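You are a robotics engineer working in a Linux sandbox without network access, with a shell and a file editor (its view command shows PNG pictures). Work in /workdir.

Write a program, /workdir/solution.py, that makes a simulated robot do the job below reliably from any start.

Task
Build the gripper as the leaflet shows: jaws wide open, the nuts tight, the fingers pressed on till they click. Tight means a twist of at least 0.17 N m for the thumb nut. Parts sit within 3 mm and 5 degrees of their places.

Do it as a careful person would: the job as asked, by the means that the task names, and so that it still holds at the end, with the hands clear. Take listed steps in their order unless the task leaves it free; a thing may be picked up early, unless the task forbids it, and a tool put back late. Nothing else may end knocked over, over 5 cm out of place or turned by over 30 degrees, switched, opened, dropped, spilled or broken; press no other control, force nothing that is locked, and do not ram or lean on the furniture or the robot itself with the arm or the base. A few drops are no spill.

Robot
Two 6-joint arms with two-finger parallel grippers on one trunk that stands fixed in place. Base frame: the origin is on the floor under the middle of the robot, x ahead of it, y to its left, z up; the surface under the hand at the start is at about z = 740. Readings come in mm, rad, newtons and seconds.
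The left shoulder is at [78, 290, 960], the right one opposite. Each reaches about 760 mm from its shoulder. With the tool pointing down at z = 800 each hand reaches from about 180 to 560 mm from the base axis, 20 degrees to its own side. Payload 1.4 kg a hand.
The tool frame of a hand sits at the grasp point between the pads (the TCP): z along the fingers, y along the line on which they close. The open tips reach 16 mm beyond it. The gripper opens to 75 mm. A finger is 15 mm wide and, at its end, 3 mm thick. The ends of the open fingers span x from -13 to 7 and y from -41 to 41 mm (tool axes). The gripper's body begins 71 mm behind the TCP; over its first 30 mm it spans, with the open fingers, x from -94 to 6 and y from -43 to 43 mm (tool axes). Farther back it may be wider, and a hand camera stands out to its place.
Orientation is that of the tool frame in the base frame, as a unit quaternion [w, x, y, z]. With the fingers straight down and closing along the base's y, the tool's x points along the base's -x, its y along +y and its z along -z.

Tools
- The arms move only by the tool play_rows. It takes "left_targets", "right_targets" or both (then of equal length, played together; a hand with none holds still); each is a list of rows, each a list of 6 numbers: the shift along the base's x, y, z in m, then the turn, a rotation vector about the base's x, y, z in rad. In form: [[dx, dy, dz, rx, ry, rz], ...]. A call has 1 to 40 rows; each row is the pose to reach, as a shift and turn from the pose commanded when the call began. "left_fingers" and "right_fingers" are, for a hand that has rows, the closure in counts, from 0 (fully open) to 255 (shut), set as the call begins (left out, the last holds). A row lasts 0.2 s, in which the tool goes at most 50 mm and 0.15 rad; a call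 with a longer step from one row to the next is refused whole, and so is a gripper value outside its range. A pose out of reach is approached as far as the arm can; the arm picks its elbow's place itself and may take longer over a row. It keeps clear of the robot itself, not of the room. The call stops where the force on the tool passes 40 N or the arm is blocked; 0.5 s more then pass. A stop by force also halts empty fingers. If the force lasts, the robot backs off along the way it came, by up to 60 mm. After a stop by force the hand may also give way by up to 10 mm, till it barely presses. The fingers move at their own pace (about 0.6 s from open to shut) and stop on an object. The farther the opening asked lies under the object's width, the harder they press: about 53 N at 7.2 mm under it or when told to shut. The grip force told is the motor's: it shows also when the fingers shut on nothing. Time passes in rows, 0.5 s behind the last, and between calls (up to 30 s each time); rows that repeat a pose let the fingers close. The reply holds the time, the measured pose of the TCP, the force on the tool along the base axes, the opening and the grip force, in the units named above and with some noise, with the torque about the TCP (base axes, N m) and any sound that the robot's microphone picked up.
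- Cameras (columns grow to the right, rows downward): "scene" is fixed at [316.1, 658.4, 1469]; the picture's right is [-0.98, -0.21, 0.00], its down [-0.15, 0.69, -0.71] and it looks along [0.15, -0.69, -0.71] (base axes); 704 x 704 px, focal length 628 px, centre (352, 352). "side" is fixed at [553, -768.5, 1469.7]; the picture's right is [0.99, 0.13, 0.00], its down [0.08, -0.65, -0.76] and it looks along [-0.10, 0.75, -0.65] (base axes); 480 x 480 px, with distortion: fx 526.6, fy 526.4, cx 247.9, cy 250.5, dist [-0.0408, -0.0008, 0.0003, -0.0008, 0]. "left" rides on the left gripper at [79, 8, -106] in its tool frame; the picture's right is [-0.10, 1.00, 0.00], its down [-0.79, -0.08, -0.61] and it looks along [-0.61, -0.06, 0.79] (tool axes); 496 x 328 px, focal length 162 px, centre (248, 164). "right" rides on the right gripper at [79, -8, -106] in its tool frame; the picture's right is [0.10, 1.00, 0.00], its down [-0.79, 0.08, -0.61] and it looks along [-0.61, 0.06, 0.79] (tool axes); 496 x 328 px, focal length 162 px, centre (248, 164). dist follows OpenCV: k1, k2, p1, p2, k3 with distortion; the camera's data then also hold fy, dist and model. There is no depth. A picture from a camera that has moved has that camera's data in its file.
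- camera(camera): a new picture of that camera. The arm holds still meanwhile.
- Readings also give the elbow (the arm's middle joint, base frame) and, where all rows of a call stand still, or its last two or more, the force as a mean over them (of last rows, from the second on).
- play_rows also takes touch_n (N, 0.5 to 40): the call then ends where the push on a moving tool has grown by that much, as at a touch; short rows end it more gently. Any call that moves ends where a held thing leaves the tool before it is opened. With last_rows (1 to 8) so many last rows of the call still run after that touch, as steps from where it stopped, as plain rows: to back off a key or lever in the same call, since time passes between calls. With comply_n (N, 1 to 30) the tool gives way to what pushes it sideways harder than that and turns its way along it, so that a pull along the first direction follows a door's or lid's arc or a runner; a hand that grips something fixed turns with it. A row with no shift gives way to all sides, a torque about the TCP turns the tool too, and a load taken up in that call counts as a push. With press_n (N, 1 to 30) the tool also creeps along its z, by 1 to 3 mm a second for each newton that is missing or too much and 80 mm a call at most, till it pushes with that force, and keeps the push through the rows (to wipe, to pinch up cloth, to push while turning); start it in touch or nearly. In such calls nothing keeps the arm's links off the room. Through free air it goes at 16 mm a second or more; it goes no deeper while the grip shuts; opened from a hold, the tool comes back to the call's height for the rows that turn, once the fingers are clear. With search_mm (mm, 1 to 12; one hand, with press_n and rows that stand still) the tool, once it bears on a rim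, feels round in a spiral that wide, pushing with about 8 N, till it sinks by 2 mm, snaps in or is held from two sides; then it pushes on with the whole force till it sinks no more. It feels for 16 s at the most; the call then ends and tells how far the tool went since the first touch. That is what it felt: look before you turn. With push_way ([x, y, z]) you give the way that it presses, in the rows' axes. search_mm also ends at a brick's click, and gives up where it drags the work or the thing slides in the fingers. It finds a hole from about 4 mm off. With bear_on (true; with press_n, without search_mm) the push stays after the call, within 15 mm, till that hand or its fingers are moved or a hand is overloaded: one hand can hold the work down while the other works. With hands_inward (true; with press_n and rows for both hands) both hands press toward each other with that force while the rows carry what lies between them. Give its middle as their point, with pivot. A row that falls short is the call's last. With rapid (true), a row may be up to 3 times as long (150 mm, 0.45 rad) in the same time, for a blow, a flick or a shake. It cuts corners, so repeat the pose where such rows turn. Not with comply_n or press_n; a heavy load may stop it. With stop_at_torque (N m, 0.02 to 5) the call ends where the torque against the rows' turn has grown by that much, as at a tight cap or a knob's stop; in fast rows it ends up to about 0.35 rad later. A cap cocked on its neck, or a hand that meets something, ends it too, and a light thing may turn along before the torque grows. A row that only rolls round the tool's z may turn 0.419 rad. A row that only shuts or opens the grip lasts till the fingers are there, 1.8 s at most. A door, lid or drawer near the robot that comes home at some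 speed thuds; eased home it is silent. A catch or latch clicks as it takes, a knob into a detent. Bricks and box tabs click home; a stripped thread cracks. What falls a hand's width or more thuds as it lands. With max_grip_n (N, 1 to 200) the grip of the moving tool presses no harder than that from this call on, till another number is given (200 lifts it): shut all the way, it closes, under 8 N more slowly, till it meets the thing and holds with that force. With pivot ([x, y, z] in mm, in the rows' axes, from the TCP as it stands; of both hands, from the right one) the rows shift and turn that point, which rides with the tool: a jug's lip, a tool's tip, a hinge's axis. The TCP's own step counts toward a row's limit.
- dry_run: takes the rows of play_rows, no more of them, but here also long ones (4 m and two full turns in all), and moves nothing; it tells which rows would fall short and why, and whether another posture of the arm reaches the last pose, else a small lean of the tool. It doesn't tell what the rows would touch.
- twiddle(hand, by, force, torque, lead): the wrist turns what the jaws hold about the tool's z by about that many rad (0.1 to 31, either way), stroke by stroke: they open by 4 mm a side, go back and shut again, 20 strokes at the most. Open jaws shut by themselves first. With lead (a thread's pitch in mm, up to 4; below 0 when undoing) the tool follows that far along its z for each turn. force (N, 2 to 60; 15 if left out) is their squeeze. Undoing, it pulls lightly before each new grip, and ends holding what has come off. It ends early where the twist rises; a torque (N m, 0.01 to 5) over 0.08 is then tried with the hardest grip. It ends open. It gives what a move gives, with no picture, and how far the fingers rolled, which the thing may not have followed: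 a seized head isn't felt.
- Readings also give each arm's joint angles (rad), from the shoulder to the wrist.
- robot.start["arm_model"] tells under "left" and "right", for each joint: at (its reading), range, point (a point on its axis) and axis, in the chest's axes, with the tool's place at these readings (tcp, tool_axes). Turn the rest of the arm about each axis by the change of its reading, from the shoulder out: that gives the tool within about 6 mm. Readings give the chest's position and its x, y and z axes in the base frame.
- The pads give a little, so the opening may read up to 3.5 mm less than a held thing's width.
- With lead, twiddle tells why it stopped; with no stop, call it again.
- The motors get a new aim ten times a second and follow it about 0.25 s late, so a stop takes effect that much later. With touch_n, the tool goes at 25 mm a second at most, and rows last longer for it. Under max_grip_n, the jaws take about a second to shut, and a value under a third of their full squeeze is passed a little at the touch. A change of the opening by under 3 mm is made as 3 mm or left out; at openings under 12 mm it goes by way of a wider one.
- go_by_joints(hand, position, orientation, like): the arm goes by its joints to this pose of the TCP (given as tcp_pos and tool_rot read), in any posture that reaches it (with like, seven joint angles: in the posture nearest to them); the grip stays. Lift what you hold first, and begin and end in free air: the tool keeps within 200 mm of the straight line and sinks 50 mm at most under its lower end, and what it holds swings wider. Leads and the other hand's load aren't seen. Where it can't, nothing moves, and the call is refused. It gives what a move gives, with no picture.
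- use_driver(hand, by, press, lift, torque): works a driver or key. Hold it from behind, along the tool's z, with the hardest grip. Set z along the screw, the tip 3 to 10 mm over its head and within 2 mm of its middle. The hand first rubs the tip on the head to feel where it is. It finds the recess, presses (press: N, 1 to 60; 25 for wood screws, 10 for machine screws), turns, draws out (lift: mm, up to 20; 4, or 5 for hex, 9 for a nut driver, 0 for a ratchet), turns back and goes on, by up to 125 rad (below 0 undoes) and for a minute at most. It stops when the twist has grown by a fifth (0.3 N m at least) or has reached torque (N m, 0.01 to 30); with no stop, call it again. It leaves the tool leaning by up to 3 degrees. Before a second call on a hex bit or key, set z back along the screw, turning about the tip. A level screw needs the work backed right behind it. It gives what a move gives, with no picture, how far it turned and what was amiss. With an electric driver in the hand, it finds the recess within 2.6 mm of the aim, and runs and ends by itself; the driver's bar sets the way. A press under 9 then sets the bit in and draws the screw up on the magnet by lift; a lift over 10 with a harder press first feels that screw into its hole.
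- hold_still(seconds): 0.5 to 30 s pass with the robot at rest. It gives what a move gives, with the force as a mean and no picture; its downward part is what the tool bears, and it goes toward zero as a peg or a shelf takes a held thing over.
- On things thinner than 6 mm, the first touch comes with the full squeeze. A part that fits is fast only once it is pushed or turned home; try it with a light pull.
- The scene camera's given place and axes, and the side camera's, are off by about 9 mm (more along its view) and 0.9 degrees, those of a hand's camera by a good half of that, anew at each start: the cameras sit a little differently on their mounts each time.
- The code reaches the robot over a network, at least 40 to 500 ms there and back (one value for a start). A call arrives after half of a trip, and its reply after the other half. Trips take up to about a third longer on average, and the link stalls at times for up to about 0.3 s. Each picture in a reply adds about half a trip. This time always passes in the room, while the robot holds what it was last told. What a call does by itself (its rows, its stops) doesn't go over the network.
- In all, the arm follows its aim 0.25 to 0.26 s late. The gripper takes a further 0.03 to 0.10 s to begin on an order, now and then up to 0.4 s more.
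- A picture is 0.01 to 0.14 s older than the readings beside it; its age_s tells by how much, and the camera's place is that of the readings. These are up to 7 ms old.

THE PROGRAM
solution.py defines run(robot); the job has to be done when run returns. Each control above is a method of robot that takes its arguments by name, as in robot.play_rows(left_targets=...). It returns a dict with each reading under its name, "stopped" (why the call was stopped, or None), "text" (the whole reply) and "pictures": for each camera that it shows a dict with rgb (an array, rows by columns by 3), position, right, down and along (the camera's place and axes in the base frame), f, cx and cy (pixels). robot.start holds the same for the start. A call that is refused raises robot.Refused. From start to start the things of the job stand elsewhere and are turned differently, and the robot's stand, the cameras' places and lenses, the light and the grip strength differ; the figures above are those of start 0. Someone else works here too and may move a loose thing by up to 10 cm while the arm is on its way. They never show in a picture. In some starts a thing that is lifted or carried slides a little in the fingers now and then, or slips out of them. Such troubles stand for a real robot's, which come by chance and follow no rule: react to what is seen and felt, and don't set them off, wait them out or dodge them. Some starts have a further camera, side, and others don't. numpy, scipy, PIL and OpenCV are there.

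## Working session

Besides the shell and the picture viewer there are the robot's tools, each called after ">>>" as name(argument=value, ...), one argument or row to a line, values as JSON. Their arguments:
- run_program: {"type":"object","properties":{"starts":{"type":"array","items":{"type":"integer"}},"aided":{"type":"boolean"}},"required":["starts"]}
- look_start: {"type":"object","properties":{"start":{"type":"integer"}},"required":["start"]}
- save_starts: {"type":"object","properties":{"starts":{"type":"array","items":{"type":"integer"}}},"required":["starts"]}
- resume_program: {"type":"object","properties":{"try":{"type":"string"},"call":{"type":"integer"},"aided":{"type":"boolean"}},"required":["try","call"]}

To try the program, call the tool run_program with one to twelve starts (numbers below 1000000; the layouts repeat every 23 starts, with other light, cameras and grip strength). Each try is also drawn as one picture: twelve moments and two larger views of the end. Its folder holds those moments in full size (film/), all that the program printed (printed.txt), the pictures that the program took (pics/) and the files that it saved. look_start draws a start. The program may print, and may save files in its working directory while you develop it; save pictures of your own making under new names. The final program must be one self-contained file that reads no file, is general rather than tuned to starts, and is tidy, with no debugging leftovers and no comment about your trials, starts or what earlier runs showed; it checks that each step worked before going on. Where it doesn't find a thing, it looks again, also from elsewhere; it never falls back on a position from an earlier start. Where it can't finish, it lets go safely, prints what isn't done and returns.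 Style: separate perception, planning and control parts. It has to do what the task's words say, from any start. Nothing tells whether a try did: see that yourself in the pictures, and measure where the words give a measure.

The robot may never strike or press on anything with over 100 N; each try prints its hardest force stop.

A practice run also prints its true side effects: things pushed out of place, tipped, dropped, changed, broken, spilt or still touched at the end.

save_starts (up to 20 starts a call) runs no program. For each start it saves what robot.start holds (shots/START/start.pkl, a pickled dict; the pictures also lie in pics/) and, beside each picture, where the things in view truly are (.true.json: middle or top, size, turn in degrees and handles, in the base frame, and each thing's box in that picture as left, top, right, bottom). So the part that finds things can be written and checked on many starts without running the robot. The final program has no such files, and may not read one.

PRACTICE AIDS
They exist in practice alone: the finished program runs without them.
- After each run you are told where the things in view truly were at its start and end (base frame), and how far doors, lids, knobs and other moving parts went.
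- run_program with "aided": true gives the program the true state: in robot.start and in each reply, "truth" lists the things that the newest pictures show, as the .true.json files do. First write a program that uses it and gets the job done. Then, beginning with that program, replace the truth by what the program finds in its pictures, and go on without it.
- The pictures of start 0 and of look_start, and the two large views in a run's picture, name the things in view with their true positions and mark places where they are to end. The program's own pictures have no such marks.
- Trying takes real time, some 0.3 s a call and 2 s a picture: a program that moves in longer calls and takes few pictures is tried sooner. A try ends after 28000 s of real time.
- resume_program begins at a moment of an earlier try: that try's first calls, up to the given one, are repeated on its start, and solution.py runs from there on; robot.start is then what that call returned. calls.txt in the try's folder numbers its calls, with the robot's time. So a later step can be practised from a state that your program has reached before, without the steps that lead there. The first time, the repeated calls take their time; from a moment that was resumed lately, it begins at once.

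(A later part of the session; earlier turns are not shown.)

```bash
cd /workdir; cat src/40*.py src/45*.py
```

```text
# ======================================================================================
# Perception, part 1: pictures, and fitting a shape's edges to them.
# ======================================================================================

# For each coloured material: its hue, the hue's tolerance and the least saturation that tells it from table and plate.
HUES = {"green": (115, 28, 0.16), "yellow": (43, 13, 0.22), "orange": (16, 14, 0.22), "purple": (278, 28, 0.1), "teal": (172, 22, 0.2)}
# Blur makes things look smaller than they are, by about so many pixels all round.
EDGE_BIAS, EDGE_DOUBT = -0.33, 0.15
TABLE_TINT = np.array([0.93, 1.0, 1.04], np.float32)


def camera_pose(data):
    axes = np.array([data["right"], data["down"], data["along"]], float).T
    return pose(data["position"], Rotation.from_matrix(axes).as_matrix())


class Picture:
    """One image with the pose of its camera and a mask of the pixels that the robot's own hand leaves free."""

    def __init__(self, data, camera):
        self.rgb = data["rgb"].astype(np.float32)
        self.f, self.centre = data["f"], np.array([data["cx"], data["cy"]]) - 0.5
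        self.camera = camera
        self.free = np.ones(self.rgb.shape[:2], np.uint8)
        self.hand, self._maps = [], {}
        coarse = self.rgb[::4, ::4].reshape(-1, 3) + 1
        bluish = coarse[(coarse[:, 2] > 1.01 * coarse[:, 0]) & (coarse[:, 0] > 0.7 * coarse[:, 2])
                        & (coarse[:, 1] > coarse[:, 0]) & (coarse[:, 1] > 40)]
        table = np.median(bluish, axis=0) if len(bluish) > 200 else np.median(coarse) * TABLE_TINT
        self.balance = (TABLE_TINT / table).astype(np.float32)

    def project(self, points):
        local = apply(inverse(self.camera), points)
        return self.centre + self.f * local[..., :2] / np.maximum(local[..., 2:], 1e-3)

    def rays(self, pixels):
        flat = (np.asarray(pixels, float) - self.centre) / self.f
        return np.concatenate([flat, np.ones(flat.shape[:-1] + (1,))], -1) @ self.camera[:3, :3].T

    def on_plane(self, pixels, z):
        rays, eye = self.rays(pixels), self.camera[:3, 3]
        return eye + rays * ((z - eye[2]) / np.minimum(rays[..., 2:], -1e-3))

    def usable(self, pixels, border=3):
        height, width = self.free.shape
        u, v = np.clip(pixels[..., 0], -1, width), np.clip(pixels[..., 1], -1, height)
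        inside = (u >= border) & (u < width - 1 - border) & (v >= border) & (v < height - 1 - border)
        return inside & (self.free[np.rint(v * inside).astype(int), np.rint(u * inside).astype(int)] > 0)

    def likeness(self, material):
        """How much each pixel looks like the material, from 0 to 1."""
        if material not in self._maps:
            if "hsv" not in self._maps:
                self._maps["hsv"] = cv2.cvtColor(cv2.GaussianBlur(self.rgb, (0, 0), 0.5) * self.balance, cv2.COLOR_RGB2HSV)
            hue, saturation, value = cv2.split(self._maps["hsv"])
            if material in HUES:
                middle, width, pale = HUES[material]
                away = np.abs((hue - middle + 180) % 360 - 180)
                found = ramp(away, 1.3 * width, 0.7 * width) * ramp(saturation, pale, 1.9 * pale) * ramp(saturation * value, 0.04, 0.1)
            elif material == "table":
                found = ramp(value, 1.5, 1.3) * ramp(value, 0.3, 0.45) * ramp(saturation, 0.32, 0.22)
            else:
                found = ramp(value, 0.62, 0.36) * ramp(saturation * value, 0.16, 0.09)
            self._maps[material] = found.astype(np.float32)
        return self._maps[material]


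def lookup(image, pixels):
    """Bilinear samples of an image at an array of pixels (rows x columns x 2)."""
    return cv2.remap(image, pixels.astype(np.float32), None, cv2.INTER_LINEAR, borderMode=cv2.BORDER_REPLICATE)


class Outline:
    """The visible edge samples of some bodies in a picture. Normals point away from the body's own material."""

    def __init__(self, picture, bodies, others=(), creases=False):
        eye, rows, index = picture.camera[:3, 3], [], []
        for number, (shape, frame) in enumerate(bodies):
            local = shape.outline(apply(inverse(frame), eye))
            rows.append(np.c_[apply(frame, local[:, :3]), local[:, 3:6] @ frame[:3, :3].T, local[:, 6]])
            index.append(np.c_[np.full(len(local), number), np.arange(len(local))])
        rows, index = np.concatenate(rows), np.concatenate(index)
        scene = list(bodies) + list(others) + picture.hand
        keep = picture.usable(picture.project(rows[:, :3])) & (rows[:, 6] != MATERIAL["steel"])
        rows, index = rows[keep], index[keep]
        keep = cast_rays(scene, eye, rows[:, :3] - eye, 0.15)[0] > 1
        rows, index = rows[keep], index[keep]
        pixels = picture.project(rows[:, :3])
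        tangents = picture.project(rows[:, :3] + 0.1 * rows[:, 3:6]) - pixels
        stretch = norm(tangents, axis=1) + 1e-9
        normals = np.c_[tangents[:, 1], -tangents[:, 0]] / stretch[:, None]
        sides = np.concatenate([pixels - 0.9 * normals, pixels + 0.9 * normals])
        _, material, facing, _ = cast_rays(scene, eye, picture.rays(sides))
        material, facing = material.reshape(2, -1), facing.reshape(2, -1, 3)
        own, rim = rows[:, 6].astype(int), rows[:, 6] < 0
        own[rim] = material[0, rim]
        inside = material == own
        normals[inside[1] & ~inside[0]] *= -1
        beyond = np.where(inside[0], material[1], material[0])
        contour = (inside[0] != inside[1]) & ~((own == MATERIAL["dark"]) & (beyond == MATERIAL["gripper"]))
        crease = inside.all(0) & (rim | ((facing[0] * facing[1]).sum(1) < 0.6)) & (own > MATERIAL["dark"])
        plate = own == MATERIAL["plate"]
        crease |= plate & ~rim & (contour | ((facing[0] * facing[1]).sum(1) < 0.6))
        contour &= ~plate
        keep = contour | (crease & creases)
        self.points, self.pixels, self.normals = rows[keep, :3], pixels[keep], normals[keep]
        self.material, self.contour, self.index = own[keep], contour[keep], index[keep]
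        self.weight = np.minimum(1, 10 * stretch[keep])

    def __len__(self):
        return len(self.points)

    def _likeness(self, picture, pixels):
        result = np.zeros(pixels.shape[:2], np.float32)
        for material in np.unique(self.material):
            rows = self.material == material
            result[rows] = lookup(picture.likeness(MATERIALS[material]), pixels[rows])
        return result

    def best_shifts(self, picture, motion, reach, count):
        """The shifts, at most `reach` pixels, after which the material lies just inside the outline and not outside it.

        `motion` tells how each sample moves with a shift (samples x 2 x 2)."""
        stride = 1.0 if reach < 6 else 1.5
        steps = np.arange(-int(reach / stride), int(reach / stride) + 1) * stride
        shifts = np.stack(np.meshgrid(steps, steps), -1).reshape(-1, 2)
        moved, normals = self.pixels[:, None] + (motion @ shifts.T).transpose(0, 2, 1), self.normals[:, None]
        contrast = self._likeness(picture, moved - 1.5 * normals) - self._likeness(picture, moved + 2 * normals)
        weight = self.weight * self.contour
        score = weight @ contrast / (weight.sum() + 1e-6) - 0.04 * (shifts ** 2).sum(1) / reach ** 2
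        around = cv2.dilate(np.float32(score).reshape(len(steps), -1), np.ones((3, 3))).ravel()
        peaks = np.flatnonzero((np.float32(score) >= around) & (score >= score.max() - 0.3 * abs(score.max())))
        return shifts[peaks[np.argsort(-score[peaks])[:count]]]

    def candidates(self, picture, reach):
        """Up to three edges along each sample's normal: their offsets in pixels and their credibility."""
        offsets = np.arange(-reach - 2, reach + 2.01, 0.5)
        line = self.pixels[:, None] + offsets[None, :, None] * self.normals[:, None]
        along = np.c_[-self.normals[:, 1], self.normals[:, 0]][:, None] * 0.7
        profile = (lookup(picture.rgb, line - along) + lookup(picture.rgb, line) + lookup(picture.rgb, line + along)) / 3
        profile = (profile[:, :-2] + 2 * profile[:, 1:-1] + profile[:, 2:]) / 4
        slope = norm(profile[:, 2:] - profile[:, :-2], axis=2)
        left, middle, right = slope[:, 1:-3], slope[:, 2:-2], slope[:, 3:-1]
        like, chroma = self._likeness(picture, line), np.ptp(profile * picture.balance, axis=2) + 0.01
        inner, outer = like[:, 1:-7], like[:, 7:-1]
        farther = self._likeness(picture, line[:, 7:-1] + 1.5 * self.normals[:, None])
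        bare = np.minimum(outer, np.maximum(farther, chroma[:, 6:] / chroma[:, :-6]))
        plain = (self.material <= MATERIAL["dark"])[:, None]
        level = profile.sum(2) + 15
        darker = ramp(level[:, 6:] / level[:, :-6], 1.15, 1.7) * (0.3 + 0.7 * inner)
        fitting = np.where(plain, darker, ramp(inner - bare, 0.1, 0.6))
        fitting = np.where(self.contour[:, None], fitting, 0.5 * np.maximum(inner, outer))
        # Glare and shade can hide the colours, so from close by any edge counts a little.
        floor = 0.35 if reach <= 3 else 0.1
        score = (floor + (1 - floor) * fitting) * ramp(middle, 5, 16) * ((middle >= left) & (middle > right))
        place = offsets[4:-4] + 0.25 * (left - right) / np.minimum(left - 2 * middle + right, -1e-6)
        order = np.argsort(-score, axis=1)[:, :3]
        return np.take_along_axis(place, order, 1), np.take_along_axis(score, order, 1)


class Fit:
    """Result of `fit_pose`: the pose, its covariance in the pose's own axes, and the share of edges that agree."""

    def __init__(self, frame, covariance, agreement=0.0, samples=0):
        self.pose, self.covariance, self.agreement, self.samples = frame, covariance, agreement, samples

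    def good(self, agreement=0.6, samples=12):
        return self.agreement >= agreement and self.samples >= samples


def spread(shift, turn):
    """Covariance of a pose from standard deviations in mm and degrees."""
    return np.diag(np.r_[np.ones(3) * shift, np.ones(3) * np.asarray(turn) * DEG] ** 2)


def pixel_jacobian(picture, frame, points):
    """How the pixels of points that ride on `frame` move with a twist in the frame's axes (points x 2 x 6)."""
    to_camera = inverse(picture.camera) @ frame
    local = apply(inverse(frame), points)
    seen = apply(to_camera, local)
    shift = picture.f / seen[:, 2, None, None] * (to_camera[:2, :3] - (seen[:, :2] / seen[:, 2:])[:, :, None] * to_camera[2, :3])
    return np.concatenate([shift, np.cross(local[:, None], shift)], 2)


def refine_pose(picture, bodies, frame, start, prior, others, reaches):
    for reach in reaches:
        outline = Outline(picture, [(shape, frame @ offset) for shape, offset in bodies], others, creases=reach <= 2)
        if len(outline) < 6:
            return Fit(start, np.linalg.inv(prior)[:6, :6])
        places, scores = outline.candidates(picture, reach)
        jacobian = np.c_[np.einsum("nij,ni->nj", pixel_jacobian(picture, frame, outline.points), outline.normals), outline.contour]
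        drift, step, rows = np.r_[untwist(inverse(start) @ frame), -EDGE_BIAS], np.zeros(7), np.arange(len(outline))
        trust = 4.0 / (1 + len(outline) / 350)
        for width in np.r_[np.geomspace(0.7 * reach, 0.45, 7), 0.45]:
            misses = places - (jacobian @ step)[:, None]
            votes = scores / (1 + (misses / width) ** 2) ** 2
            best = votes.argmax(1)
            weight = votes[rows, best] * outline.weight * trust
            information = prior + jacobian.T @ (jacobian * weight[:, None])
            step = np.linalg.solve(information, jacobian.T @ (weight * places[rows, best]) - prior @ drift)
        frame = frame @ twist(step[:6])
    agrees = ((np.abs(misses) < 0.8) & (scores > 0.25)).any(1)[outline.contour]
    return Fit(frame, np.linalg.inv(information)[:6, :6], agrees.mean() if len(agrees) else 0.0, len(agrees))


def fit_pose(picture, bodies, frame, covariance, others=(), search=0.0, reaches=(4, 2), tries=1):
    """Move `frame`, on which the (shape, pose) `bodies` ride, until their edges lie on the picture's.

    With `search`, the fit starts from the `tries` best places within so many pixels."""
    prior, seeds = np.linalg.inv(block_diag(covariance, EDGE_DOUBT ** 2)), [frame]
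    if search:
        outline = Outline(picture, [(shape, frame @ offset) for shape, offset in bodies], others)
        if len(outline) >= 6:
            jacobian = pixel_jacobian(picture, frame, outline.points)[..., :3]
            mean = jacobian.mean(0)
            gain = covariance[:3, :3] @ mean.T @ np.linalg.inv(mean @ covariance[:3, :3] @ mean.T + 0.25 * np.eye(2))
            seeds = [frame @ pose(gain @ shift) for shift in outline.best_shifts(picture, jacobian @ gain, search, tries)]
    return max((refine_pose(picture, bodies, seed, frame, prior, others, reaches) for seed in seeds), key=lambda fit: fit.agreement)
# ======================================================================================
# Perception, part 2: finding things in a picture without knowing where they are.
# ======================================================================================

WORK_AREA = ((150, 900), (-720, 720))


def paint(picture, bodies, corner=(0, 0), size=None):
    """An image of the bodies' materials (0 elsewhere), drawn from the lowest solid to the highest."""
    image = np.zeros(picture.free.shape if size is None else size[::-1], np.uint8)
    solids = [(apply(frame, corners), material) for shape, frame in bodies for corners, material in shape.solids]
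    for corners, material in sorted(solids, key=lambda solid: solid[0][:, 2].max()):
        pixels = np.clip(picture.project(corners) - corner, -2000, 2000)
        cv2.fillConvexPoly(image, cv2.convexHull(np.rint(16 * pixels).astype(np.int32)), int(material), cv2.LINE_8, 4)
    return image


def grown(mask, pixels):
    return cv2.dilate(mask, cv2.getStructuringElement(cv2.MORPH_ELLIPSE, (2 * pixels + 1,) * 2))


def crop(image, corner, size):
    return cv2.warpAffine(image, np.float32([[1, 0, -corner[0]], [0, 1, -corner[1]]]), tuple(int(n) for n in size), flags=cv2.INTER_NEAREST)


def slide(picture, open_area, bodies, frame, reach):
    """Slide the bodies over the table, by at most `reach` pixels, to where their colours are. Gives score and pose."""
    placed = [(shape, frame @ offset) for shape, offset in bodies]
    pixels = np.concatenate([picture.project(apply(at, shape.corners)) for shape, at in placed])
    corner = np.floor(pixels.min(0)).astype(int)
    size = np.ceil(pixels.max(0)).astype(int) - corner + 1
    if size.max() > 600:
        return -np.inf, frame
    labels = paint(picture, placed, corner, tuple(size))
    window, score = (corner - reach, size + 2 * reach), 0
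    for material in np.unique(labels[labels > MATERIAL["steel"]]):
        if material == MATERIAL["plate"]:
            votes = -0.5 * crop(picture.likeness("dark"), *window)
        else:
            votes = 2 * crop(picture.likeness(MATERIALS[material]), *window) - 1
        score = score + cv2.matchTemplate(votes * crop(open_area, *window), np.float32(labels == material), cv2.TM_CCORR)
    _, best, _, place = cv2.minMaxLoc(score)
    middle = apply(placed[0][1], placed[0][0].middle)
    moved = picture.on_plane(picture.project(middle) + place - reach, middle[2])
    return best, shifted(frame, moved - middle)


def blobs(picture, material, open_area, smallest, largest):
    """Patches of a material on the table, with an area between two bounds in square mm: (place, pixels, radius)."""
    mask = np.uint8(picture.likeness(material) * open_area > 0.5)
    count, labels, stats, centres = cv2.connectedComponentsWithStats(mask)
    found = []
    for index in 1 + np.flatnonzero(stats[1:, cv2.CC_STAT_AREA] >= 12):
        place = picture.on_plane(centres[index], TABLE_Z + 10)
        depth = apply(inverse(picture.camera), place)[2]
        area = stats[index, cv2.CC_STAT_AREA] * (depth / picture.f) ** 2
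        if smallest < area < largest and all(low < value < high for value, (low, high) in zip(place, WORK_AREA)):
            found.append((place, stats[index, cv2.CC_STAT_AREA], int(stats[index, 2:4].max() / 2)))
    return sorted(found, key=lambda blob: -blob[1])


def on_table(frame, shift, height, tilt, turn):
    """Covariance, in the frame's own axes, of a thing that lies on the table."""
    axes = np.kron(np.eye(2), frame[:3, :3].T)
    return axes @ spread((shift, shift, height), (tilt, tilt, turn)) @ axes.T


def stands_on_table(picture, bodies):
    """Whether the table, and not the leaflet with its drawings of the same parts, is seen around the bodies."""
    mask = np.uint8(paint(picture, bodies) > 0)
    ring = (grown(mask, 5) > grown(mask, 2)) & (picture.free > 0)
    return ring.any() and np.mean(picture.likeness("table")[ring]) > 0.45


def find_parts(picture, known, kinds):
    """The loose parts that the picture shows besides the `known` bodies: a list of (kind, index of its rest, fit)."""
    found = []
    open_area = np.float32(grown(paint(picture, known + picture.hand), 2) == 0)
    for material in dict.fromkeys(SHAPES[kind].material for kind in kinds):
        tried = []
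        while True:
            patches = [blob for blob in blobs(picture, material, open_area, 130, 2600 if material == "dark" else 9000)
                       if all(norm(blob[0] - place) > 4 for place in tried)]
            if not patches:
                break
            place, pixels, radius = patches[0]
            tried.append(place)
            guesses = []
            for kind in (kind for kind in kinds if SHAPES[kind].material == material):
                for index, (lying, period) in enumerate(RESTS[kind]):
                    turns = np.arange(0, period - 0.01, (15 if period > 1 else 7.5) * DEG) if period else [0]
                    slid = [slide(picture, open_area, [(SHAPES[kind], np.eye(4))], pose((*place[:2], 0), rot_z(turn)) @ lying, radius)
                            for turn in turns]
                    guesses += [(score, kind, index, frame) for score, frame in sorted(slid, key=lambda g: -g[0])[:2]]
            guesses.sort(key=lambda guess: -guess[0])
            fits = []
            for score, kind, index, frame in guesses[:6]:
                if score > max(0.2 * pixels, 0.6 * guesses[0][0]):
                    turn = 8 if RESTS[kind][index][1] else 0.01
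                    fit = fit_pose(picture, [(SHAPES[kind], np.eye(4))], frame, on_table(frame, 6, 2.5, 0.7, turn), known, reaches=(4, 3, 2))
                    fits.append((fit.agreement + 0.3 * score / guesses[0][0] - 0.1 * (index > (kind == "finger")), kind, index, fit))
            if fits:
                _, kind, index, fit = max(fits, key=lambda entry: entry[0])
                body = [(SHAPES[kind], fit.pose)]
                if fit.good(0.75 if material == "dark" else 0.55) and stands_on_table(picture, body):
                    found.append((kind, index, fit))
                    open_area *= grown(paint(picture, body), 2) == 0
    return found


def find_palm(picture, assembly, others=(), near=None):
    """Search for the palm with the parts that are on it, near a pose or anywhere."""
    open_area = np.float32(grown(paint(picture, picture.hand), 2) == 0)
    if near is None:
        places = [place for place, _, _ in blobs(picture, "dark", open_area, 500, 3500)]
        seeds = [pose((*place[:2], TABLE_Z), rot_z(turn * DEG)) @ pose((-52, 0, 0)) for place in places for turn in range(0, 360, 12)]
        reach, doubt = 15, (3, 1)
    else:
        seeds = [raised(near, height) @ pose(rotation=rot_z(turn * DEG)) for turn in range(-42, 43, 6) for height in (-10, 10)]
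        reach, doubt = 130, (12, 3.5)
    guesses = []
    for seed in seeds:
        pixels = int(min(100, reach * picture.f / norm(seed[:3, 3] - picture.camera[:3, 3])))
        guesses.append(slide(picture, open_area, assembly, seed, pixels))
    guesses.sort(key=lambda guess: -guess[0])
    fits = [fit_pose(picture, assembly, frame, on_table(frame, 10, *doubt, 6), others, search=8, reaches=(8, 6, 4, 3, 2)) for _, frame in guesses[:6]]
    return max(fits, key=lambda fit: fit.agreement * (fit.samples > 60), default=Fit(np.eye(4), None))
```

```bash
cd /workdir; cat src/50*.py src/55*.py
```

```text
# ======================================================================================
# Perception, part 3: what is known of the table, and how far off the arms' readings are.
# ======================================================================================

ARM_ERRORS = np.r_[np.array([15, 15, 15, 40, 40, 40]) / 1000, 3, 3, 3, np.ones(3) * 1.5 * DEG]
ARM_NOISE = np.r_[np.array([1.2, 1.2, 1.2, 2, 2, 2]) / 1000, 0.25, 0.25, 0.25, np.ones(3) * 0.1 * DEG]


def fit_mount(arm):
    """Find the true place of a hand's camera from its view of the hand's own jaws."""
    data = arm.robot.camera(camera=arm.name)["pictures"][arm.name]
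    picture, bodies = Picture(data, arm.mount), hand_bodies(arm.side, arm.opening)
    axes = np.eye(6)
    axes[:3, :3], axes[:3, 3:] = arm.mount[:3, :3], np.cross(np.eye(3), arm.mount[:3, 3])
    prior = axes @ spread((3, 3, 6), 0.35) @ axes.T
    tries = [fit_pose(picture, bodies, pose(arm.mount[:3, 2] * depth), prior, search=16, reaches=(8, 5, 3)) for depth in range(-12, 13, 6)]
    fit = fit_pose(picture, bodies, max(tries, key=lambda fit: fit.agreement).pose, prior, reaches=(3, 3))
    return inverse(fit.pose) @ arm.mount, fit.agreement


class Calibration:
    """A Kalman filter over the palm's place on the table (x, y, turn) and the errors of both arms."""

    def __init__(self, arms):
        self.slices = {arm: slice(3 + 12 * i, 15 + 12 * i) for i, arm in enumerate(arms)}
        self.state = np.zeros(3 + 12 * len(arms))
        self.covariance = np.diag(np.r_[np.zeros(3), np.tile(ARM_ERRORS, len(arms))] ** 2)

    def palm(self, state=None):
        x, y, turn = (self.state if state is None else state)[:3]
        return pose((x, y, TABLE_Z), rot_z(turn))

    def move_palm(self, frame):
        """Take the palm to be at about this pose, with no trust in it."""
        self.state[:3] = *frame[:2, 3], heading(frame[:, 0])
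        self.covariance[:3], self.covariance[:, :3] = 0, 0
        self.unsettle(40)

    def unsettle(self, shift):
        """The palm may have been pushed by about so many mm."""
        self.covariance[:3, :3] += np.diag([shift, shift, shift / 80]) ** 2

    def update(self, arm, seen, covariance):
        """Take in the palm's pose in the frame of the arm's camera."""
        def miss(state):
            return untwist(inverse(arm.tool(state[self.slices[arm]]) @ arm.mount @ seen) @ self.palm(state))

        state = self.state
        for _ in range(2):
            now = miss(state)
            slope = np.array([miss(state + step) - now for step in 1e-4 * np.eye(len(state))]).T / 1e-4
            wobble = slope[:, self.slices[arm]] * ARM_NOISE
            total = slope @ self.covariance @ slope.T + wobble @ wobble.T + 4 * covariance
            gain = self.covariance @ slope.T @ np.linalg.inv(total)
            news = now + slope @ (self.state - state)
            state = self.state - gain @ news
        surprise = news @ np.linalg.solve(total, news)
        if surprise < 40:
            self.state, self.covariance = state, self.covariance - gain @ slope @ self.covariance
            for each, part in self.slices.items():
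                each.errors = state[part]
        return surprise


class Part:
    """A part of the kit. Its pose is in the base frame while it is loose, and in the palm's once it is fitted."""

    def __init__(self, kind, frame, lying=0):
        self.kind, self.pose, self.lying = kind, frame, lying
        self.shape = SHAPES[kind]

    def middle(self):
        return apply(self.pose, self.shape.middle)


class World:
    def __init__(self, arms):
        self.calibration = Calibration(arms)
        self.loose, self.fitted, self.fixtures = [], [], []

    @property
    def palm(self):
        return self.calibration.palm()

    def assembly(self, kinds=tuple(SHAPES)):
        return [(PALM, np.eye(4))] + [(part.shape, part.pose) for part in self.fitted if part.kind in kinds]

    def bodies(self, without=None):
        palm = self.palm
        return ([(PALM, palm)] + [(part.shape, palm @ part.pose) for part in self.fitted if part is not without]
                + [(part.shape, part.pose) for part in self.loose if part is not without] + self.fixtures)

    def see_palm(self, arm, picture, others=()):
        """The palm's pose as this picture shows it, or None. It also refines the calibration."""
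        def hidden_by(frame, firm):
            return list(others) + [(part.shape, frame @ part.pose) for part in self.fitted if part.kind not in firm]

        palm, firm = self.palm, ("wheel", "keeper")
        fit = fit_pose(picture, self.assembly(firm), palm, spread(3, 1), hidden_by(palm, firm), search=10, reaches=(5, 3, 2), tries=2)
        if not fit.good(0.72, 50):
            found = find_palm(picture, self.assembly(), others, near=palm).pose
            fit = max(fit, fit_pose(picture, self.assembly(firm), found, spread(3, 1), hidden_by(found, firm)), key=lambda fit: fit.agreement)
        if not fit.good(0.62, 50):
            return None
        log("coarse", fit.agreement)
        fit = fit_pose(picture, self.assembly(firm[:1]), fit.pose, spread(1.5, 0.7), hidden_by(fit.pose, firm[:1]), reaches=(2, 2))
        seen = inverse(picture.camera) @ fit.pose
        if self.calibration.update(arm, seen, fit.covariance) >= 40:
            self.calibration.move_palm(fit.pose)
            self.calibration.update(arm, seen, fit.covariance)
        picture.camera, picture.hand = arm.tool() @ arm.mount, hand_bodies(arm.side, arm.opening, arm.tool())
        log("palm", arm.name, round(fit.agreement, 2), fit.samples, untwist(inverse(self.palm) @ picture.camera @ seen) * (1, 1, 1, 57, 57, 57))
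        return picture.camera @ seen


# ======================================================================================
# Planning: grips, free space, and the way of a part from where it lies to where it goes.
# ======================================================================================

PAD_CENTRE = np.array([-0.5, 0.0, 10.5])
HOVER = 50.0


def box_points(*ranges, spacing=16.0):
    """Points on the surface of a box."""
    axes = [np.linspace(low, high, 2 + int((high - low) / spacing)) for low, high in ranges]
    grid = np.array(list(itertools.product(*axes)))
    return grid[((grid == grid.min(0)) | (grid == grid.max(0))).any(1)]


JAW_POINTS = JAWS[1].edges[::2, :3]
JAW_POINTS = np.r_[JAW_POINTS[JAW_POINTS[:, 2] > -50], JAWS[1].corners]
BODY_POINTS = np.concatenate([box_points((-30, 6), (-50, 50), (-70, -63)), box_points((-94, 6), (-43, 43), (-101, -71)),
                              box_points((-94, 6), (-52, 52), (-230, -101), spacing=30)])
CAMERA_POINTS = 17 * np.array([p / norm(p) for p in box_points((-1, 1), (-1, 1), (-1, 1), spacing=1.5)]) + (84, 0, -112)


def jaw_points(opening):
    return np.r_[JAW_POINTS + (0, opening / 2, 0), JAW_POINTS * (1, -1, 1) - (0, opening / 2, 0)]


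def body_points(side):
    return np.r_[BODY_POINTS, CAMERA_POINTS + (0, 8 * side, 0)]


class Terrain:
    """A map of the heights of some bodies over the table, one cell a millimetre."""

    ORIGIN, SIZE = np.array([0.0, -800.0]), (1000, 1600)

    def __init__(self, bodies):
        heights = np.zeros(self.SIZE, np.uint8)
        for corners in sorted((apply(frame, corners) for shape, frame in bodies for corners, _ in shape.solids), key=lambda c: c[:, 2].max()):
            cells = np.rint(16 * (corners[:, :2] - self.ORIGIN)[:, ::-1]).astype(np.int32)
            cv2.fillConvexPoly(heights, cv2.convexHull(cells), int(np.clip(2 * (corners[:, 2].max() - TABLE_Z), 0, 255)), cv2.LINE_8, 4)
        self._grown = {0: heights}

    def room(self, places):
        """The distance from each place on the table to the nearest body."""
        cells = np.rint(places - self.ORIGIN).astype(int)
        return cv2.distanceTransform(np.uint8(self._grown[0] == 0), cv2.DIST_L2, 5)[cells[:, 0], cells[:, 1]]

    def clearance(self, tools, points, margin):
        """For each tool pose: the least height of the points over what lies within `margin` of them."""
        if margin not in self._grown:
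            self._grown[margin] = grown(self._grown[0], margin)
        places = (tools[:, :3].astype(np.float32) @ np.c_[points, np.ones(len(points))].T.astype(np.float32))
        x, y = (np.clip(places[:, i] - self.ORIGIN[i] + 0.5, 0, self.SIZE[i] - 1).astype(int) for i in (0, 1))
        return (places[:, 2] - TABLE_Z - 0.5 * self._grown[margin][x, y]).min(1)


class Grip:
    """A way to hold a part: the tool's pose in the part's frame, the width between the jaws, and a cost."""

    def __init__(self, tool, width, cost):
        self.tool, self.width, self.cost = tool, width, cost


def make_grips(kind, holds):
    """All the ways of approach that keep the hand off the part.

    A hold is a point, a closing direction, a width, a cost, and the height in the part's frame down to which the jaws
    reach (None: the middle of the pads comes to the point)."""
    grips, outline = [], SHAPES[kind].edges[:, :3]
    for point, closing, width, cost, floor in holds:
        for sign, pitch in itertools.product((1, -1), range(-180, 180, 5) if floor is None else range(-55, 56, 5)):
            across = sign * np.array(closing, float)
            axes = np.array([np.cross(across, -UP), across, -UP]).T @ rot_y(pitch * DEG)
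            tool = pose(point - axes @ PAD_CENTRE, axes)
            if floor is not None:
                tool = raised(tool, floor - apply(tool, JAW_POINTS)[:, 2].min())
            x, y, z = apply(inverse(tool), outline).T
            beside_jaw = (z < 16.5) & (x < 7) & (x > np.interp(z, (-62, -8.8, 4, 15.6), (-61, -24, -16, -4.5)))
            if z.min() > -58 and not (beside_jaw & (np.abs(y) > width / 2 + 0.7)).any():
                grips.append(Grip(tool, width, cost))
    return grips


X_AXIS, Y_AXIS = (1, 0, 0), (0, 1, 0)
GRIPS = {kind: make_grips(kind, holds) for kind, holds in {
    "wheel": [((0, 0, 6), Y_AXIS, 20, 0, 0), ((0, 0, 6), Y_AXIS, 20, 4, None)],
    "pinion": [((0, 0, 6), rot_z(15 * DEG)[1], 34, 0, 0)],
    "rack": [((-46, 0, 20), Y_AXIS, 9.6, 0, 15), ((-46, 0, 27), X_AXIS, 11.6, 1, 23)] + [((x, 0, 6), Y_AXIS, 24, 2, 0) for x in (-14.5, 9, 32.5)],
    "keeper": [((x, 0, 3), Y_AXIS, 31, abs(x) / 10, -2.5) for x in (0, -15, 15)],
    "nut": [((0, 0, 9), Y_AXIS, 24, 0, 0), ((0, 0, 9), Y_AXIS, 24, 4, None)],
    "finger": [((0, -8, 12), X_AXIS, 20, 0, 5), ((0, 12, 50), Y_AXIS, 16, 1, None), ((0, 0, 10), Y_AXIS, 42, 2, None)],
    "pad": [((0, 0, 14), closing, width, cost, floor) for closing, width in ((X_AXIS, 20), (Y_AXIS, 24)) for cost, floor in ((0, 0), (4, None))],
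}.items()}


def turns(count):
    return [pose(rotation=rot_z(2 * math.pi * i / count)) for i in range(count)]


# The turns in a part's own frame after which it is the same part.
SYMMETRIES = {"wheel": turns(24), "pinion": turns(12), "rack": turns(1), "keeper": turns(2), "nut": turns(24), "finger": turns(1), "pad": turns(2)}


def room_to_trunk(tools):
    """How far the wrist, the camera and the hand stay ahead of where they could meet the robot's own body."""
    points = np.array([(-44, 0, -166, 1), (79, 0, -106, 1), (0, 0, 0, 1), (-94, 0, -90, 1)])
    return (tools[..., 0, :] @ points.T - (207, 190, 202, 222)).min(-1)


def posture_costs(arm, tools):
    """How awkward each tool pose is for the arm, down there and hovering above; infinite if out of reach."""
    above = tools.copy()
    above[..., 2, 3] += HOVER
    joints = arm.solve(tools)
    room = np.minimum(leeway(joints), leeway(arm.solve(above)))
    costs = 3 * ramp(room, 0.35, 0.05) ** 2 + 0.1 * joints[..., 5] ** 2 + 0.5 * joints[..., 4] ** 2
    return np.where((room > 0.05) & (room_to_trunk(tools) > 0), costs + ramp(room_to_trunk(tools), 20, 0), np.inf)


def grip_costs(arm, terrain, frames, grips, gape, steepest, give=0.0):
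    """The cost of each grip (columns) on a part at each pose (rows), with the jaws open by `gape` beyond its width."""
    tools = np.array(frames)[:, None] @ np.array([grip.tool for grip in grips])[None]
    tilt = np.arccos(np.clip(-tools[..., 2, 2], -1, 1))
    costs = np.full(tilt.shape, np.inf)
    level = (tilt < steepest + 0.02) & (np.abs(tools[..., 2, 1]) < 0.15)
    costs[level] = posture_costs(arm, tools[level]) + (tilt[level] / (25 * DEG)) ** 2
    widths = np.array([grip.width for grip in grips])
    for width in set(widths):
        chosen = np.isfinite(costs) & (widths == width)
        jaws = jaw_points(width + gape)
        tight, roomy = (terrain.clearance(tools[chosen], jaws, margin) for margin in (1, 4))
        body = terrain.clearance(tools[chosen], body_points(arm.side), 10)
        costs[chosen] += np.where((tight > -0.6 - give) & (body > 4), 1.5 * ramp(roomy, -0.6, -3) + 2 * ramp(body, 15, 4), np.inf)
    return costs


class Move:
    """One arm takes a part, with its frame taken as `start`, by a grip and brings it to the pose `goal`."""

    def __init__(self, cost, arm=None, grip=None, start=None, goal=None):
        self.cost, self.arm, self.grip, self.start, self.goal = cost, arm, grip, start, goal


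def move_costs(arm, terrain, kind, starts, goals, steepest, goal_costs=0.0):
    """The cost of taking (rows) and best leaving the part with each grip (columns), and each grip's best goal."""
    grips = GRIPS[kind]
    leaving = grip_costs(arm, terrain, goals, grips, 6, steepest, 2.5 * (kind == "keeper")) + np.reshape(goal_costs, (-1, 1))
    usable = np.flatnonzero(np.isfinite(leaving).any(0))
    totals = np.full((len(starts), len(grips)), np.inf)
    if len(usable):
        totals[:, usable] = grip_costs(arm, terrain, starts, [grips[i] for i in usable], 12, 55 * DEG)
    return totals + leaving.min(0) + [grip.cost for grip in grips], leaving.argmin(0)


def best_move(arms, terrain, kind, starts, goals, steepest, goal_costs=0.0):
    """The cheapest move by one of the arms from one of the `starts` to one of the `goals`."""
    best = Move(np.inf)
    for arm in arms:
        totals, goal = move_costs(arm, terrain, kind, starts, goals, steepest, goal_costs)
        start, grip = np.unravel_index(totals.argmin(), totals.shape)
        if totals[start, grip] < best.cost:
            best = Move(totals[start, grip], arm, GRIPS[kind][grip], starts[start], goals[goal[grip]])
    return best


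def free_spots(terrain, radius, wishes):
    """For each wished place, the nearest one on the table that is free for `radius` all round."""
    grid = np.array(list(itertools.product(range(260, 561, 15), range(-520, 521, 15))))
    grid = grid[terrain.room(grid) > radius]
    return [pose((*grid[norm(grid - wish, axis=1).argmin()], 0)) for wish in wishes if len(grid)]


RELAY_PLACES = [(440, 300), (440, -300), (390, 150), (390, -150), (470, 0)]


def plan_relay(arms, terrain, part, goals, steepest):
    """The best move that stands a part on the table from where one further move brings it to one of the `goals`."""
    spots = free_spots(terrain, norm(part.shape.high[:2] - part.shape.low[:2]) / 2 + 22, RELAY_PLACES)
    places = [spot @ turn @ rest(part.kind, UPRIGHT) for spot in spots for turn in turns(18)]
    onward = np.min([move_costs(arm, terrain, part.kind, places, goals, steepest)[0].min(1) for arm in arms], 0)
    if len(SYMMETRIES[part.kind]) > 2:
        onward = np.repeat(onward.reshape(len(spots), -1).min(1), 18)
    elif len(SYMMETRIES[part.kind]) == 2:
        onward = np.tile(onward.reshape(len(spots), 2, -1).min(1), 2).ravel()
    usable = np.flatnonzero(np.isfinite(onward))
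    if not len(usable):
        return Move(np.inf)
    starts = [part.pose @ turn for turn in SYMMETRIES[part.kind]]
    return best_move(arms, terrain, part.kind, starts, [places[i] for i in usable], 55 * DEG, 2 * onward[usable])


def transit(arm, terrain, goal, load=np.zeros((0, 3))):
    """A joint path to `goal`, arched by the shoulder as much as the hand and its load need to stay clear."""
    points = np.r_[jaw_points(arm.opening)[::3], body_points(arm.side), load]
    start, change = arm.joints, goal - arm.joints
    way = displacement(arm.place_of(start), arm.place_of(goal))
    count = 2 + int(max(norm(way[:3]) / 38, norm(way[3:]) / 0.12, np.abs(change).max() / 0.12))
    shares = np.linspace(0, 1, count + 3)
    ends = terrain.clearance(np.array([arm.place_of(start), arm.place_of(goal)]), points, 15).min()
    for arch in np.arange(0, 0.6, 0.06):
        path = start + change * ramp(shares, 0.1 * (arch > 0), 1 - 0.1 * (arch > 0))[:, None]
        path[:, 1] -= arch * ramp(np.minimum(shares, 1 - shares), 0, 0.25)
        if terrain.clearance(np.array([arm.place_of(joints) for joints in path]), points, 15).min() > min(20, ends - 2):
            break
    return list(path[1:])


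def viewpoint(arm, terrain, point, distance, tilt=0.0, roll=0.0, lean=0.0):
    """The tool pose nearest to the wished angles from which the camera has `point` well in view."""
    sight = arm.mount[:3, 3] + distance * np.array([-0.3, 0, 0.954])
    angles = np.array(list(itertools.product(range(-20, 61, 10), range(-100, 101, 20), (-20, 0, 20)))) * DEG
    tools = np.array([tool_at(arm.side, point, *each) @ pose(-sight) for each in angles])
    costs = posture_costs(arm, tools) + (((angles - (tilt, roll, lean)) / (0.25, 0.5, 0.2)) ** 2).sum(1)
    costs[terrain.clearance(tools, np.r_[jaw_points(arm.opening), body_points(arm.side)], 20) < 30] = np.inf
    return tools[costs.argmin()] if np.isfinite(costs.min()) else None
```

```bash
cd /workdir; cat src/60*.py src/70*.py
```

```text
# ======================================================================================
# Control, part 1: one arm with soft, sticky joints, its hand and its camera.
# ======================================================================================

FRICTION = np.array([6, 25, 13, 13, 11, 12]) / 1000
SAG = np.array([0, 4, 3.5, 0, 0, 0]) / 1000
BACKLASH = np.array([2.5, 0, 0, 0, 2.5, 0]) / 1000
STIFFNESS = np.array([80, 80, 80, 12, 10, 10]) * 1000.0
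RUN_UP = np.array([-18, 0, 0, 0, 36, -24]) / 1000
RUN_UP_HEIGHT = 24.0
WIDEST = 75.0


class Arm:
    """Poses that go in and out are true ones: `errors` holds the offsets of the joints and of the tool."""

    def __init__(self, robot, name):
        self.robot, self.name, self.side = robot, name, SIDES[name]
        self.errors, self.direction = np.zeros(12), np.zeros(6)
        self.lead = {1: FRICTION - SAG, -1: -FRICTION - SAG}
        self.read(robot.start)
        self.mount = inverse(self.tool()) @ camera_pose(robot.start["pictures"][name])
        self.command, self.in_step = self.tool(), False

    def read(self, reply):
        angles, side = reply[self.name + "_joint angles"], self.side
        rounded = np.array([-side * angles[0], angles[1], angles[3], angles[4], side * (angles[5] - math.pi / 2), -side * angles[6]])
        miss = reply[self.name + "_tcp_pos"] - forward(side, rounded)[:3, 3]
        self.joints = rounded + np.linalg.lstsq(jacobian(side, rounded)[:3], miss, rcond=0.05)[0]
        self.opening = reply[self.name + "_grip_width"]
        self.force = np.array(reply.get(self.name + "_mean force", reply[self.name + "_ft_force"]))
        self.torque = np.array(reply[self.name + "_ft_torque"])
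        self.stopped, self.text = reply.get("stopped"), reply.get("text", "")
        self.fell_short = "out of reach" in self.text

    def tool(self, errors=None):
        errors = self.errors if errors is None else errors
        return forward(self.side, self.joints + errors[:6] - BACKLASH * self.direction) @ twist(errors[6:])

    def solve(self, tools):
        return backward(self.side, tools @ inverse(twist(self.errors[6:]))) - self.errors[:6]

    def place_of(self, joints):
        return forward(self.side, joints + self.errors[:6]) @ twist(self.errors[6:])

    def picture(self):
        tool = self.tool()
        picture = Picture(self.robot.camera(camera=self.name)["pictures"][self.name], tool @ self.mount)
        picture.hand = hand_bodies(self.side, self.opening, tool)
        return picture

    def deflection(self, joints, force, torque=(0, 0, 0)):
        """How far the joints' commands must lead for the tool to exert a force in N and a torque in N m."""
        return jacobian(self.side, joints).T @ np.r_[force, 1000 * np.asarray(torque)] / STIFFNESS

    def guess_command(self):
        """After a call that moved the command by itself: infer it from the motors' load."""
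        self.command, self.in_step = forward(self.side, self.joints - self.deflection(self.joints, self.force, self.torque)), False

    def get_in_step(self):
        """In free air: give an absolute command, so that the command is known exactly again."""
        if not self.in_step:
            here = forward(self.side, self.joints - SAG)
            x, y, z, w = Rotation.from_matrix(here[:3, :3]).as_quat().tolist()
            try:
                self.read(self.robot.go_by_joints(hand=self.name, position=here[:3, 3].tolist(), orientation=[w, x, y, z]))
                self.command, self.in_step = here, True
            except self.robot.Refused:
                self.guess_command()

    def play(self, poses, opening=None, **options):
        """Send commanded poses as rows. Tells whether all of them were played."""
        rows, last, pace = [], self.command, 3 if options.get("rapid") else 1
        for goal in poses:
            step = displacement(last, goal)
            count = 1 + int(max(norm(step[:3]) / 48, norm(step[3:]) / 0.145) / pace)
            rows, last = rows + [blend(last, goal, (i + 1) / count) for i in range(count)], goal
        if opening is not None:
            options[self.name + "_fingers"] = int(np.clip(round(255 * (1 - opening / WIDEST)), 0, 255))
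        for first in range(0, len(rows), 40):
            chunk = rows[first:first + 40]
            options[self.name + "_targets"] = [(displacement(self.command, row) / (1000, 1000, 1000, 1, 1, 1)).tolist() for row in chunk]
            self.read(self.robot.play_rows(**options))
            self.command = chunk[-1]
            if self.stopped or self.fell_short:
                if "commanded pose is now the measured one" in self.text:
                    self.command = forward(self.side, self.joints)
                else:
                    self.guess_command()
                return False
        return True

    def follow(self, path, opening=None, pushes=None, **options):
        """Move the joints through a path, one row each; the commands lead by the friction and by the `pushes` in N."""
        last, lead, poses = self.joints - BACKLASH * self.direction, -SAG, []
        for joints, push in zip(path, pushes or [0] * len(path)):
            moving = np.abs(joints - last) > 5e-4
            self.direction = np.where(moving, np.sign(joints - last), self.direction)
            lead = np.where(moving, np.where(self.direction > 0, self.lead[1], self.lead[-1]), lead)
            poses.append(forward(self.side, joints + BACKLASH * self.direction + lead + (self.deflection(joints, -push * UP) if push else 0)))
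            last = joints
        return self.play(poses, opening, **options)

    def line(self, target, start=None, step=35.0):
        """The joint path of a straight move."""
        start = self.tool() if start is None else start
        way = displacement(start, target)
        count = 1 + int(max(norm(way[:3]) / step, norm(way[3:]) / 0.11))
        return self.reachable([blend(start, target, (i + 1) / count) for i in range(count)])

    def reachable(self, tools):
        path = self.solve(np.array(tools))
        return [joints for joints, room in zip(path, leeway(path + self.errors[:6])) if room > -0.1]

    def descent(self, target, clear, beyond=0.0):
        """A joint path down onto a pose. All joints have a run-up, and from the height `clear` on it is straight."""
        heights = np.r_[np.linspace(clear + RUN_UP_HEIGHT, clear, 5), np.linspace(clear, -beyond, 2 + int((clear + beyond) / 6))[1:]]
        path = self.solve(np.array([raised(target, height) for height in heights]))
        path += RUN_UP * ramp(heights, clear, clear + RUN_UP_HEIGHT)[:, None]
        return list(path[~np.isnan(path).any(1)])

    def land(self, target, clear=0.0, beyond=0.0, lead_in=None, opening=None):
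        """Come down on a pose in one steady move, which lets the joints slide rather than stick and slip."""
        path = self.descent(target, clear, beyond)
        if lead_in is None:
            lead_in = self.line(self.place_of(path[0]))
        return self.follow(lead_in + path + path[-1:], opening)

    def learn_friction(self, target):
        """After a landing in free air: take part of each joint's miss into its lead."""
        miss = np.clip(self.joints - BACKLASH * self.direction - self.solve(target), -0.008, 0.008)
        for sign in (1, -1):
            self.lead[sign] = self.lead[sign] - 0.25 * np.nan_to_num(miss) * (self.direction == sign)

    def overtravel(self):
        """How far to aim beyond a contact to be sure of a light push in spite of the shoulder's friction."""
        return 0.024 * norm((self.tool()[:3, 3] - shoulder(self.side))[:2])

    def press(self, force):
        """Push straight down, harder and harder."""
        pushes = list(np.linspace(5, force, 2 + int(force / 4))) + [force] * 2
        return self.follow([self.joints - BACKLASH * self.direction] * len(pushes), pushes=pushes)

    def set_jaws(self, opening):
        """Open or shut with the arm relaxed, so that it can give way to what the jaws meet."""
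        return self.follow([self.joints - BACKLASH * self.direction] * 3, opening)


# ======================================================================================
# Control, part 2: looking, picking and placing.
# ======================================================================================

# Height over its seat at which a part first needs to be in line, and at which it is clear of everything.
ENTRY = {"wheel": (11.8, 30), "pinion": (13.5, 18), "rack": (12, 17), "keeper": (15.6, 20), "nut": (9.6, 14), "finger": (14.9, 19), "pad": (22.8, 27)}
CALIBRATION_VIEWS = [(230, 0, 0, 0), (200, 0, 60, 0), (200, 0, -60, 0), (170, 30, 0, 20), (170, 30, 0, -20), (170, 0, 0, 0)]


class Trouble(Exception):
    """A step did not work out; the table has to be looked at anew."""


class Load:
    """A part in a hand, with its pose in the tool frame."""

    def __init__(self, part, frame, width):
        self.part, self.pose, self.width = part, frame, width

    def points(self):
        return apply(self.pose, self.part.shape.edges[::4, :3])


class Handler:
    def __init__(self, robot):
        self.robot = robot
        self.arms = [Arm(robot, name) for name in SIDES]
        self.world = World(self.arms)
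        self.load = None

    def terrain(self, without=None):
        return Terrain(self.world.bodies(without))

    def path_to(self, arm, goal):
        for other in self.arms:
            if other is not arm and other.tool()[0, 3] > 230:
                self.park(other)
        arm.get_in_step()
        return transit(arm, self.terrain(), goal, *([self.load.points()] if self.load else []))

    def travel(self, arm, tool, opening=None):
        path = self.path_to(arm, arm.solve(tool))
        if not arm.follow(path + path[-1:], opening):
            raise Trouble(arm.stopped)

    def hover(self, arm, tool, opening=None):
        """Go to a pose in free air and land on it precisely."""
        if not arm.land(tool, lead_in=self.path_to(arm, arm.descent(tool, 0)[0]), opening=opening):
            raise Trouble(arm.stopped)
        arm.learn_friction(tool)
        log("hover", displacement(tool, arm.tool()) * (1, 1, 1, 57, 57, 57), (arm.joints - BACKLASH * arm.direction - arm.solve(tool)) * 1000)

    def park(self, arm):
        arm.get_in_step()
        arm.follow(transit(arm, self.terrain(), arm.solve(tool_at(arm.side, (170, 525 * arm.side, 950)))), WIDEST)

    def calibrate(self, arm):
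        for distance, *angles in CALIBRATION_VIEWS:
            tool = viewpoint(arm, self.terrain(), self.world.palm[:3, 3] + DECK * UP, distance, *np.array(angles) * DEG)
            if tool is not None:
                self.travel(arm, tool)
                picture = arm.picture()
                keep("cal", picture, arm=arm.name)
                self.world.see_palm(arm, picture)

    def see_part(self, arm, part):
        picture = arm.picture()
        turn = 6 if RESTS[part.kind][part.lying][1] else 0.01
        fit = fit_pose(picture, [(part.shape, np.eye(4))], part.pose, on_table(part.pose, 10, 2, 0.5, turn), self.world.bodies(part), search=20, reaches=(6, 4, 2), tries=3)
        keep("part", picture, arm=arm.name, bodies=[(part.kind, fit.pose)])
        log("part", part.kind, fit.agreement, fit.samples, displacement(part.pose, fit.pose) * (1, 1, 1, 57, 57, 57))
        return fit, picture.camera[:3, 3]

    def pick(self, part, move):
        arm, grip = move.arm, move.grip
        part.pose = move.start
        self.hover(arm, raised(part.pose @ grip.tool, HOVER), WIDEST)
        lowest = apply(part.pose @ grip.tool, JAW_POINTS)[:, 2].min() - TABLE_Z
        fit, eye = self.see_part(arm, part)
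        part.pose = fit.pose
        for _ in range(4):
            target = part.pose @ grip.tool
            arm.land(target, clear=14, beyond=arm.overtravel() if lowest < 2.5 else 0, opening=grip.width + 14)
            if lowest < 2.5:
                sight = part.middle() - eye
                rise = arm.tool()[2, 3] - target[2, 3] + lowest
                part.pose = shifted(part.pose, sight * rise / sight[2])
                log("touch", rise)
            miss = target[:3, :3].T @ displacement(part.pose @ grip.tool, arm.tool())[:3]
            log("landed", miss, arm.force)
            if abs(miss[1]) < 3 and norm(miss[::2]) < 2.2:
                break
        arm.set_jaws(0)
        frame = inverse(grip.tool @ twist(untwist(inverse(part.pose @ grip.tool) @ arm.tool()) * (1, 0, 1, 0, 1, 0)))
        log("closed", arm.opening, grip.width, displacement(inverse(grip.tool), frame) * (1, 1, 1, 57, 57, 57))
        self.world.loose.remove(part)
        self.load = Load(part, frame, arm.opening)
        self.rise(arm)

    def rise(self, arm):
        arm.follow(arm.line(raised(arm.tool(), HOVER), step=20))

    def let_go(self, arm):
        arm.set_jaws(self.load.width + 8)
        self.load = None
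        self.rise(arm)

    def see_load(self, arm, picture):
        load, tool = self.load, arm.tool()
        flat = load.part.kind in ("wheel", "pinion", "nut", "pad")
        pads = tool @ pose(PAD_CENTRE)
        doubt = spread((1.2, 0.25, 0.4 if flat else 1.5), (0.3, 1.0, 0.3))
        fit = fit_pose(picture, [(load.part.shape, inverse(pose(PAD_CENTRE)) @ load.pose)], pads, doubt, reaches=(3, 2, 2))
        log("load", fit.agreement, fit.samples, untwist(inverse(pads) @ fit.pose) * (1, 1, 1, 57, 57, 57))
        if fit.good(0.7):
            load.pose = inverse(tool) @ fit.pose @ inverse(pose(PAD_CENTRE)) @ load.pose
        return fit

    def see_both(self, arm):
        picture = arm.picture()
        load = self.load
        palm = self.world.see_palm(arm, picture, [(load.part.shape, arm.tool() @ load.pose)])
        self.see_load(arm, picture)
        keep("both", picture, arm=arm.name, bodies=[("palm", palm), (load.part.kind, arm.tool() @ load.pose)] + [(p.kind, palm @ p.pose) for p in self.world.fitted])
        return palm, picture

    def put_down(self, arm, goal):
        part = self.load.part
        self.hover(arm, raised(goal @ inverse(self.load.pose), 30))
        picture = arm.picture()
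        self.see_load(arm, picture)
        keep("load", picture, arm=arm.name, bodies=[(part.kind, arm.tool() @ self.load.pose)])
        arm.land(goal @ inverse(self.load.pose), beyond=arm.overtravel())
        landed = arm.tool() @ self.load.pose
        log("put", displacement(goal, landed) * (1, 1, 1, 57, 57, 57))
        part.pose, part.lying = pose((*landed[:2, 3], goal[2, 3]), goal[:3, :3]), 0 if part.kind != "finger" else 2
        self.world.loose.append(part)
        self.let_go(arm)
```

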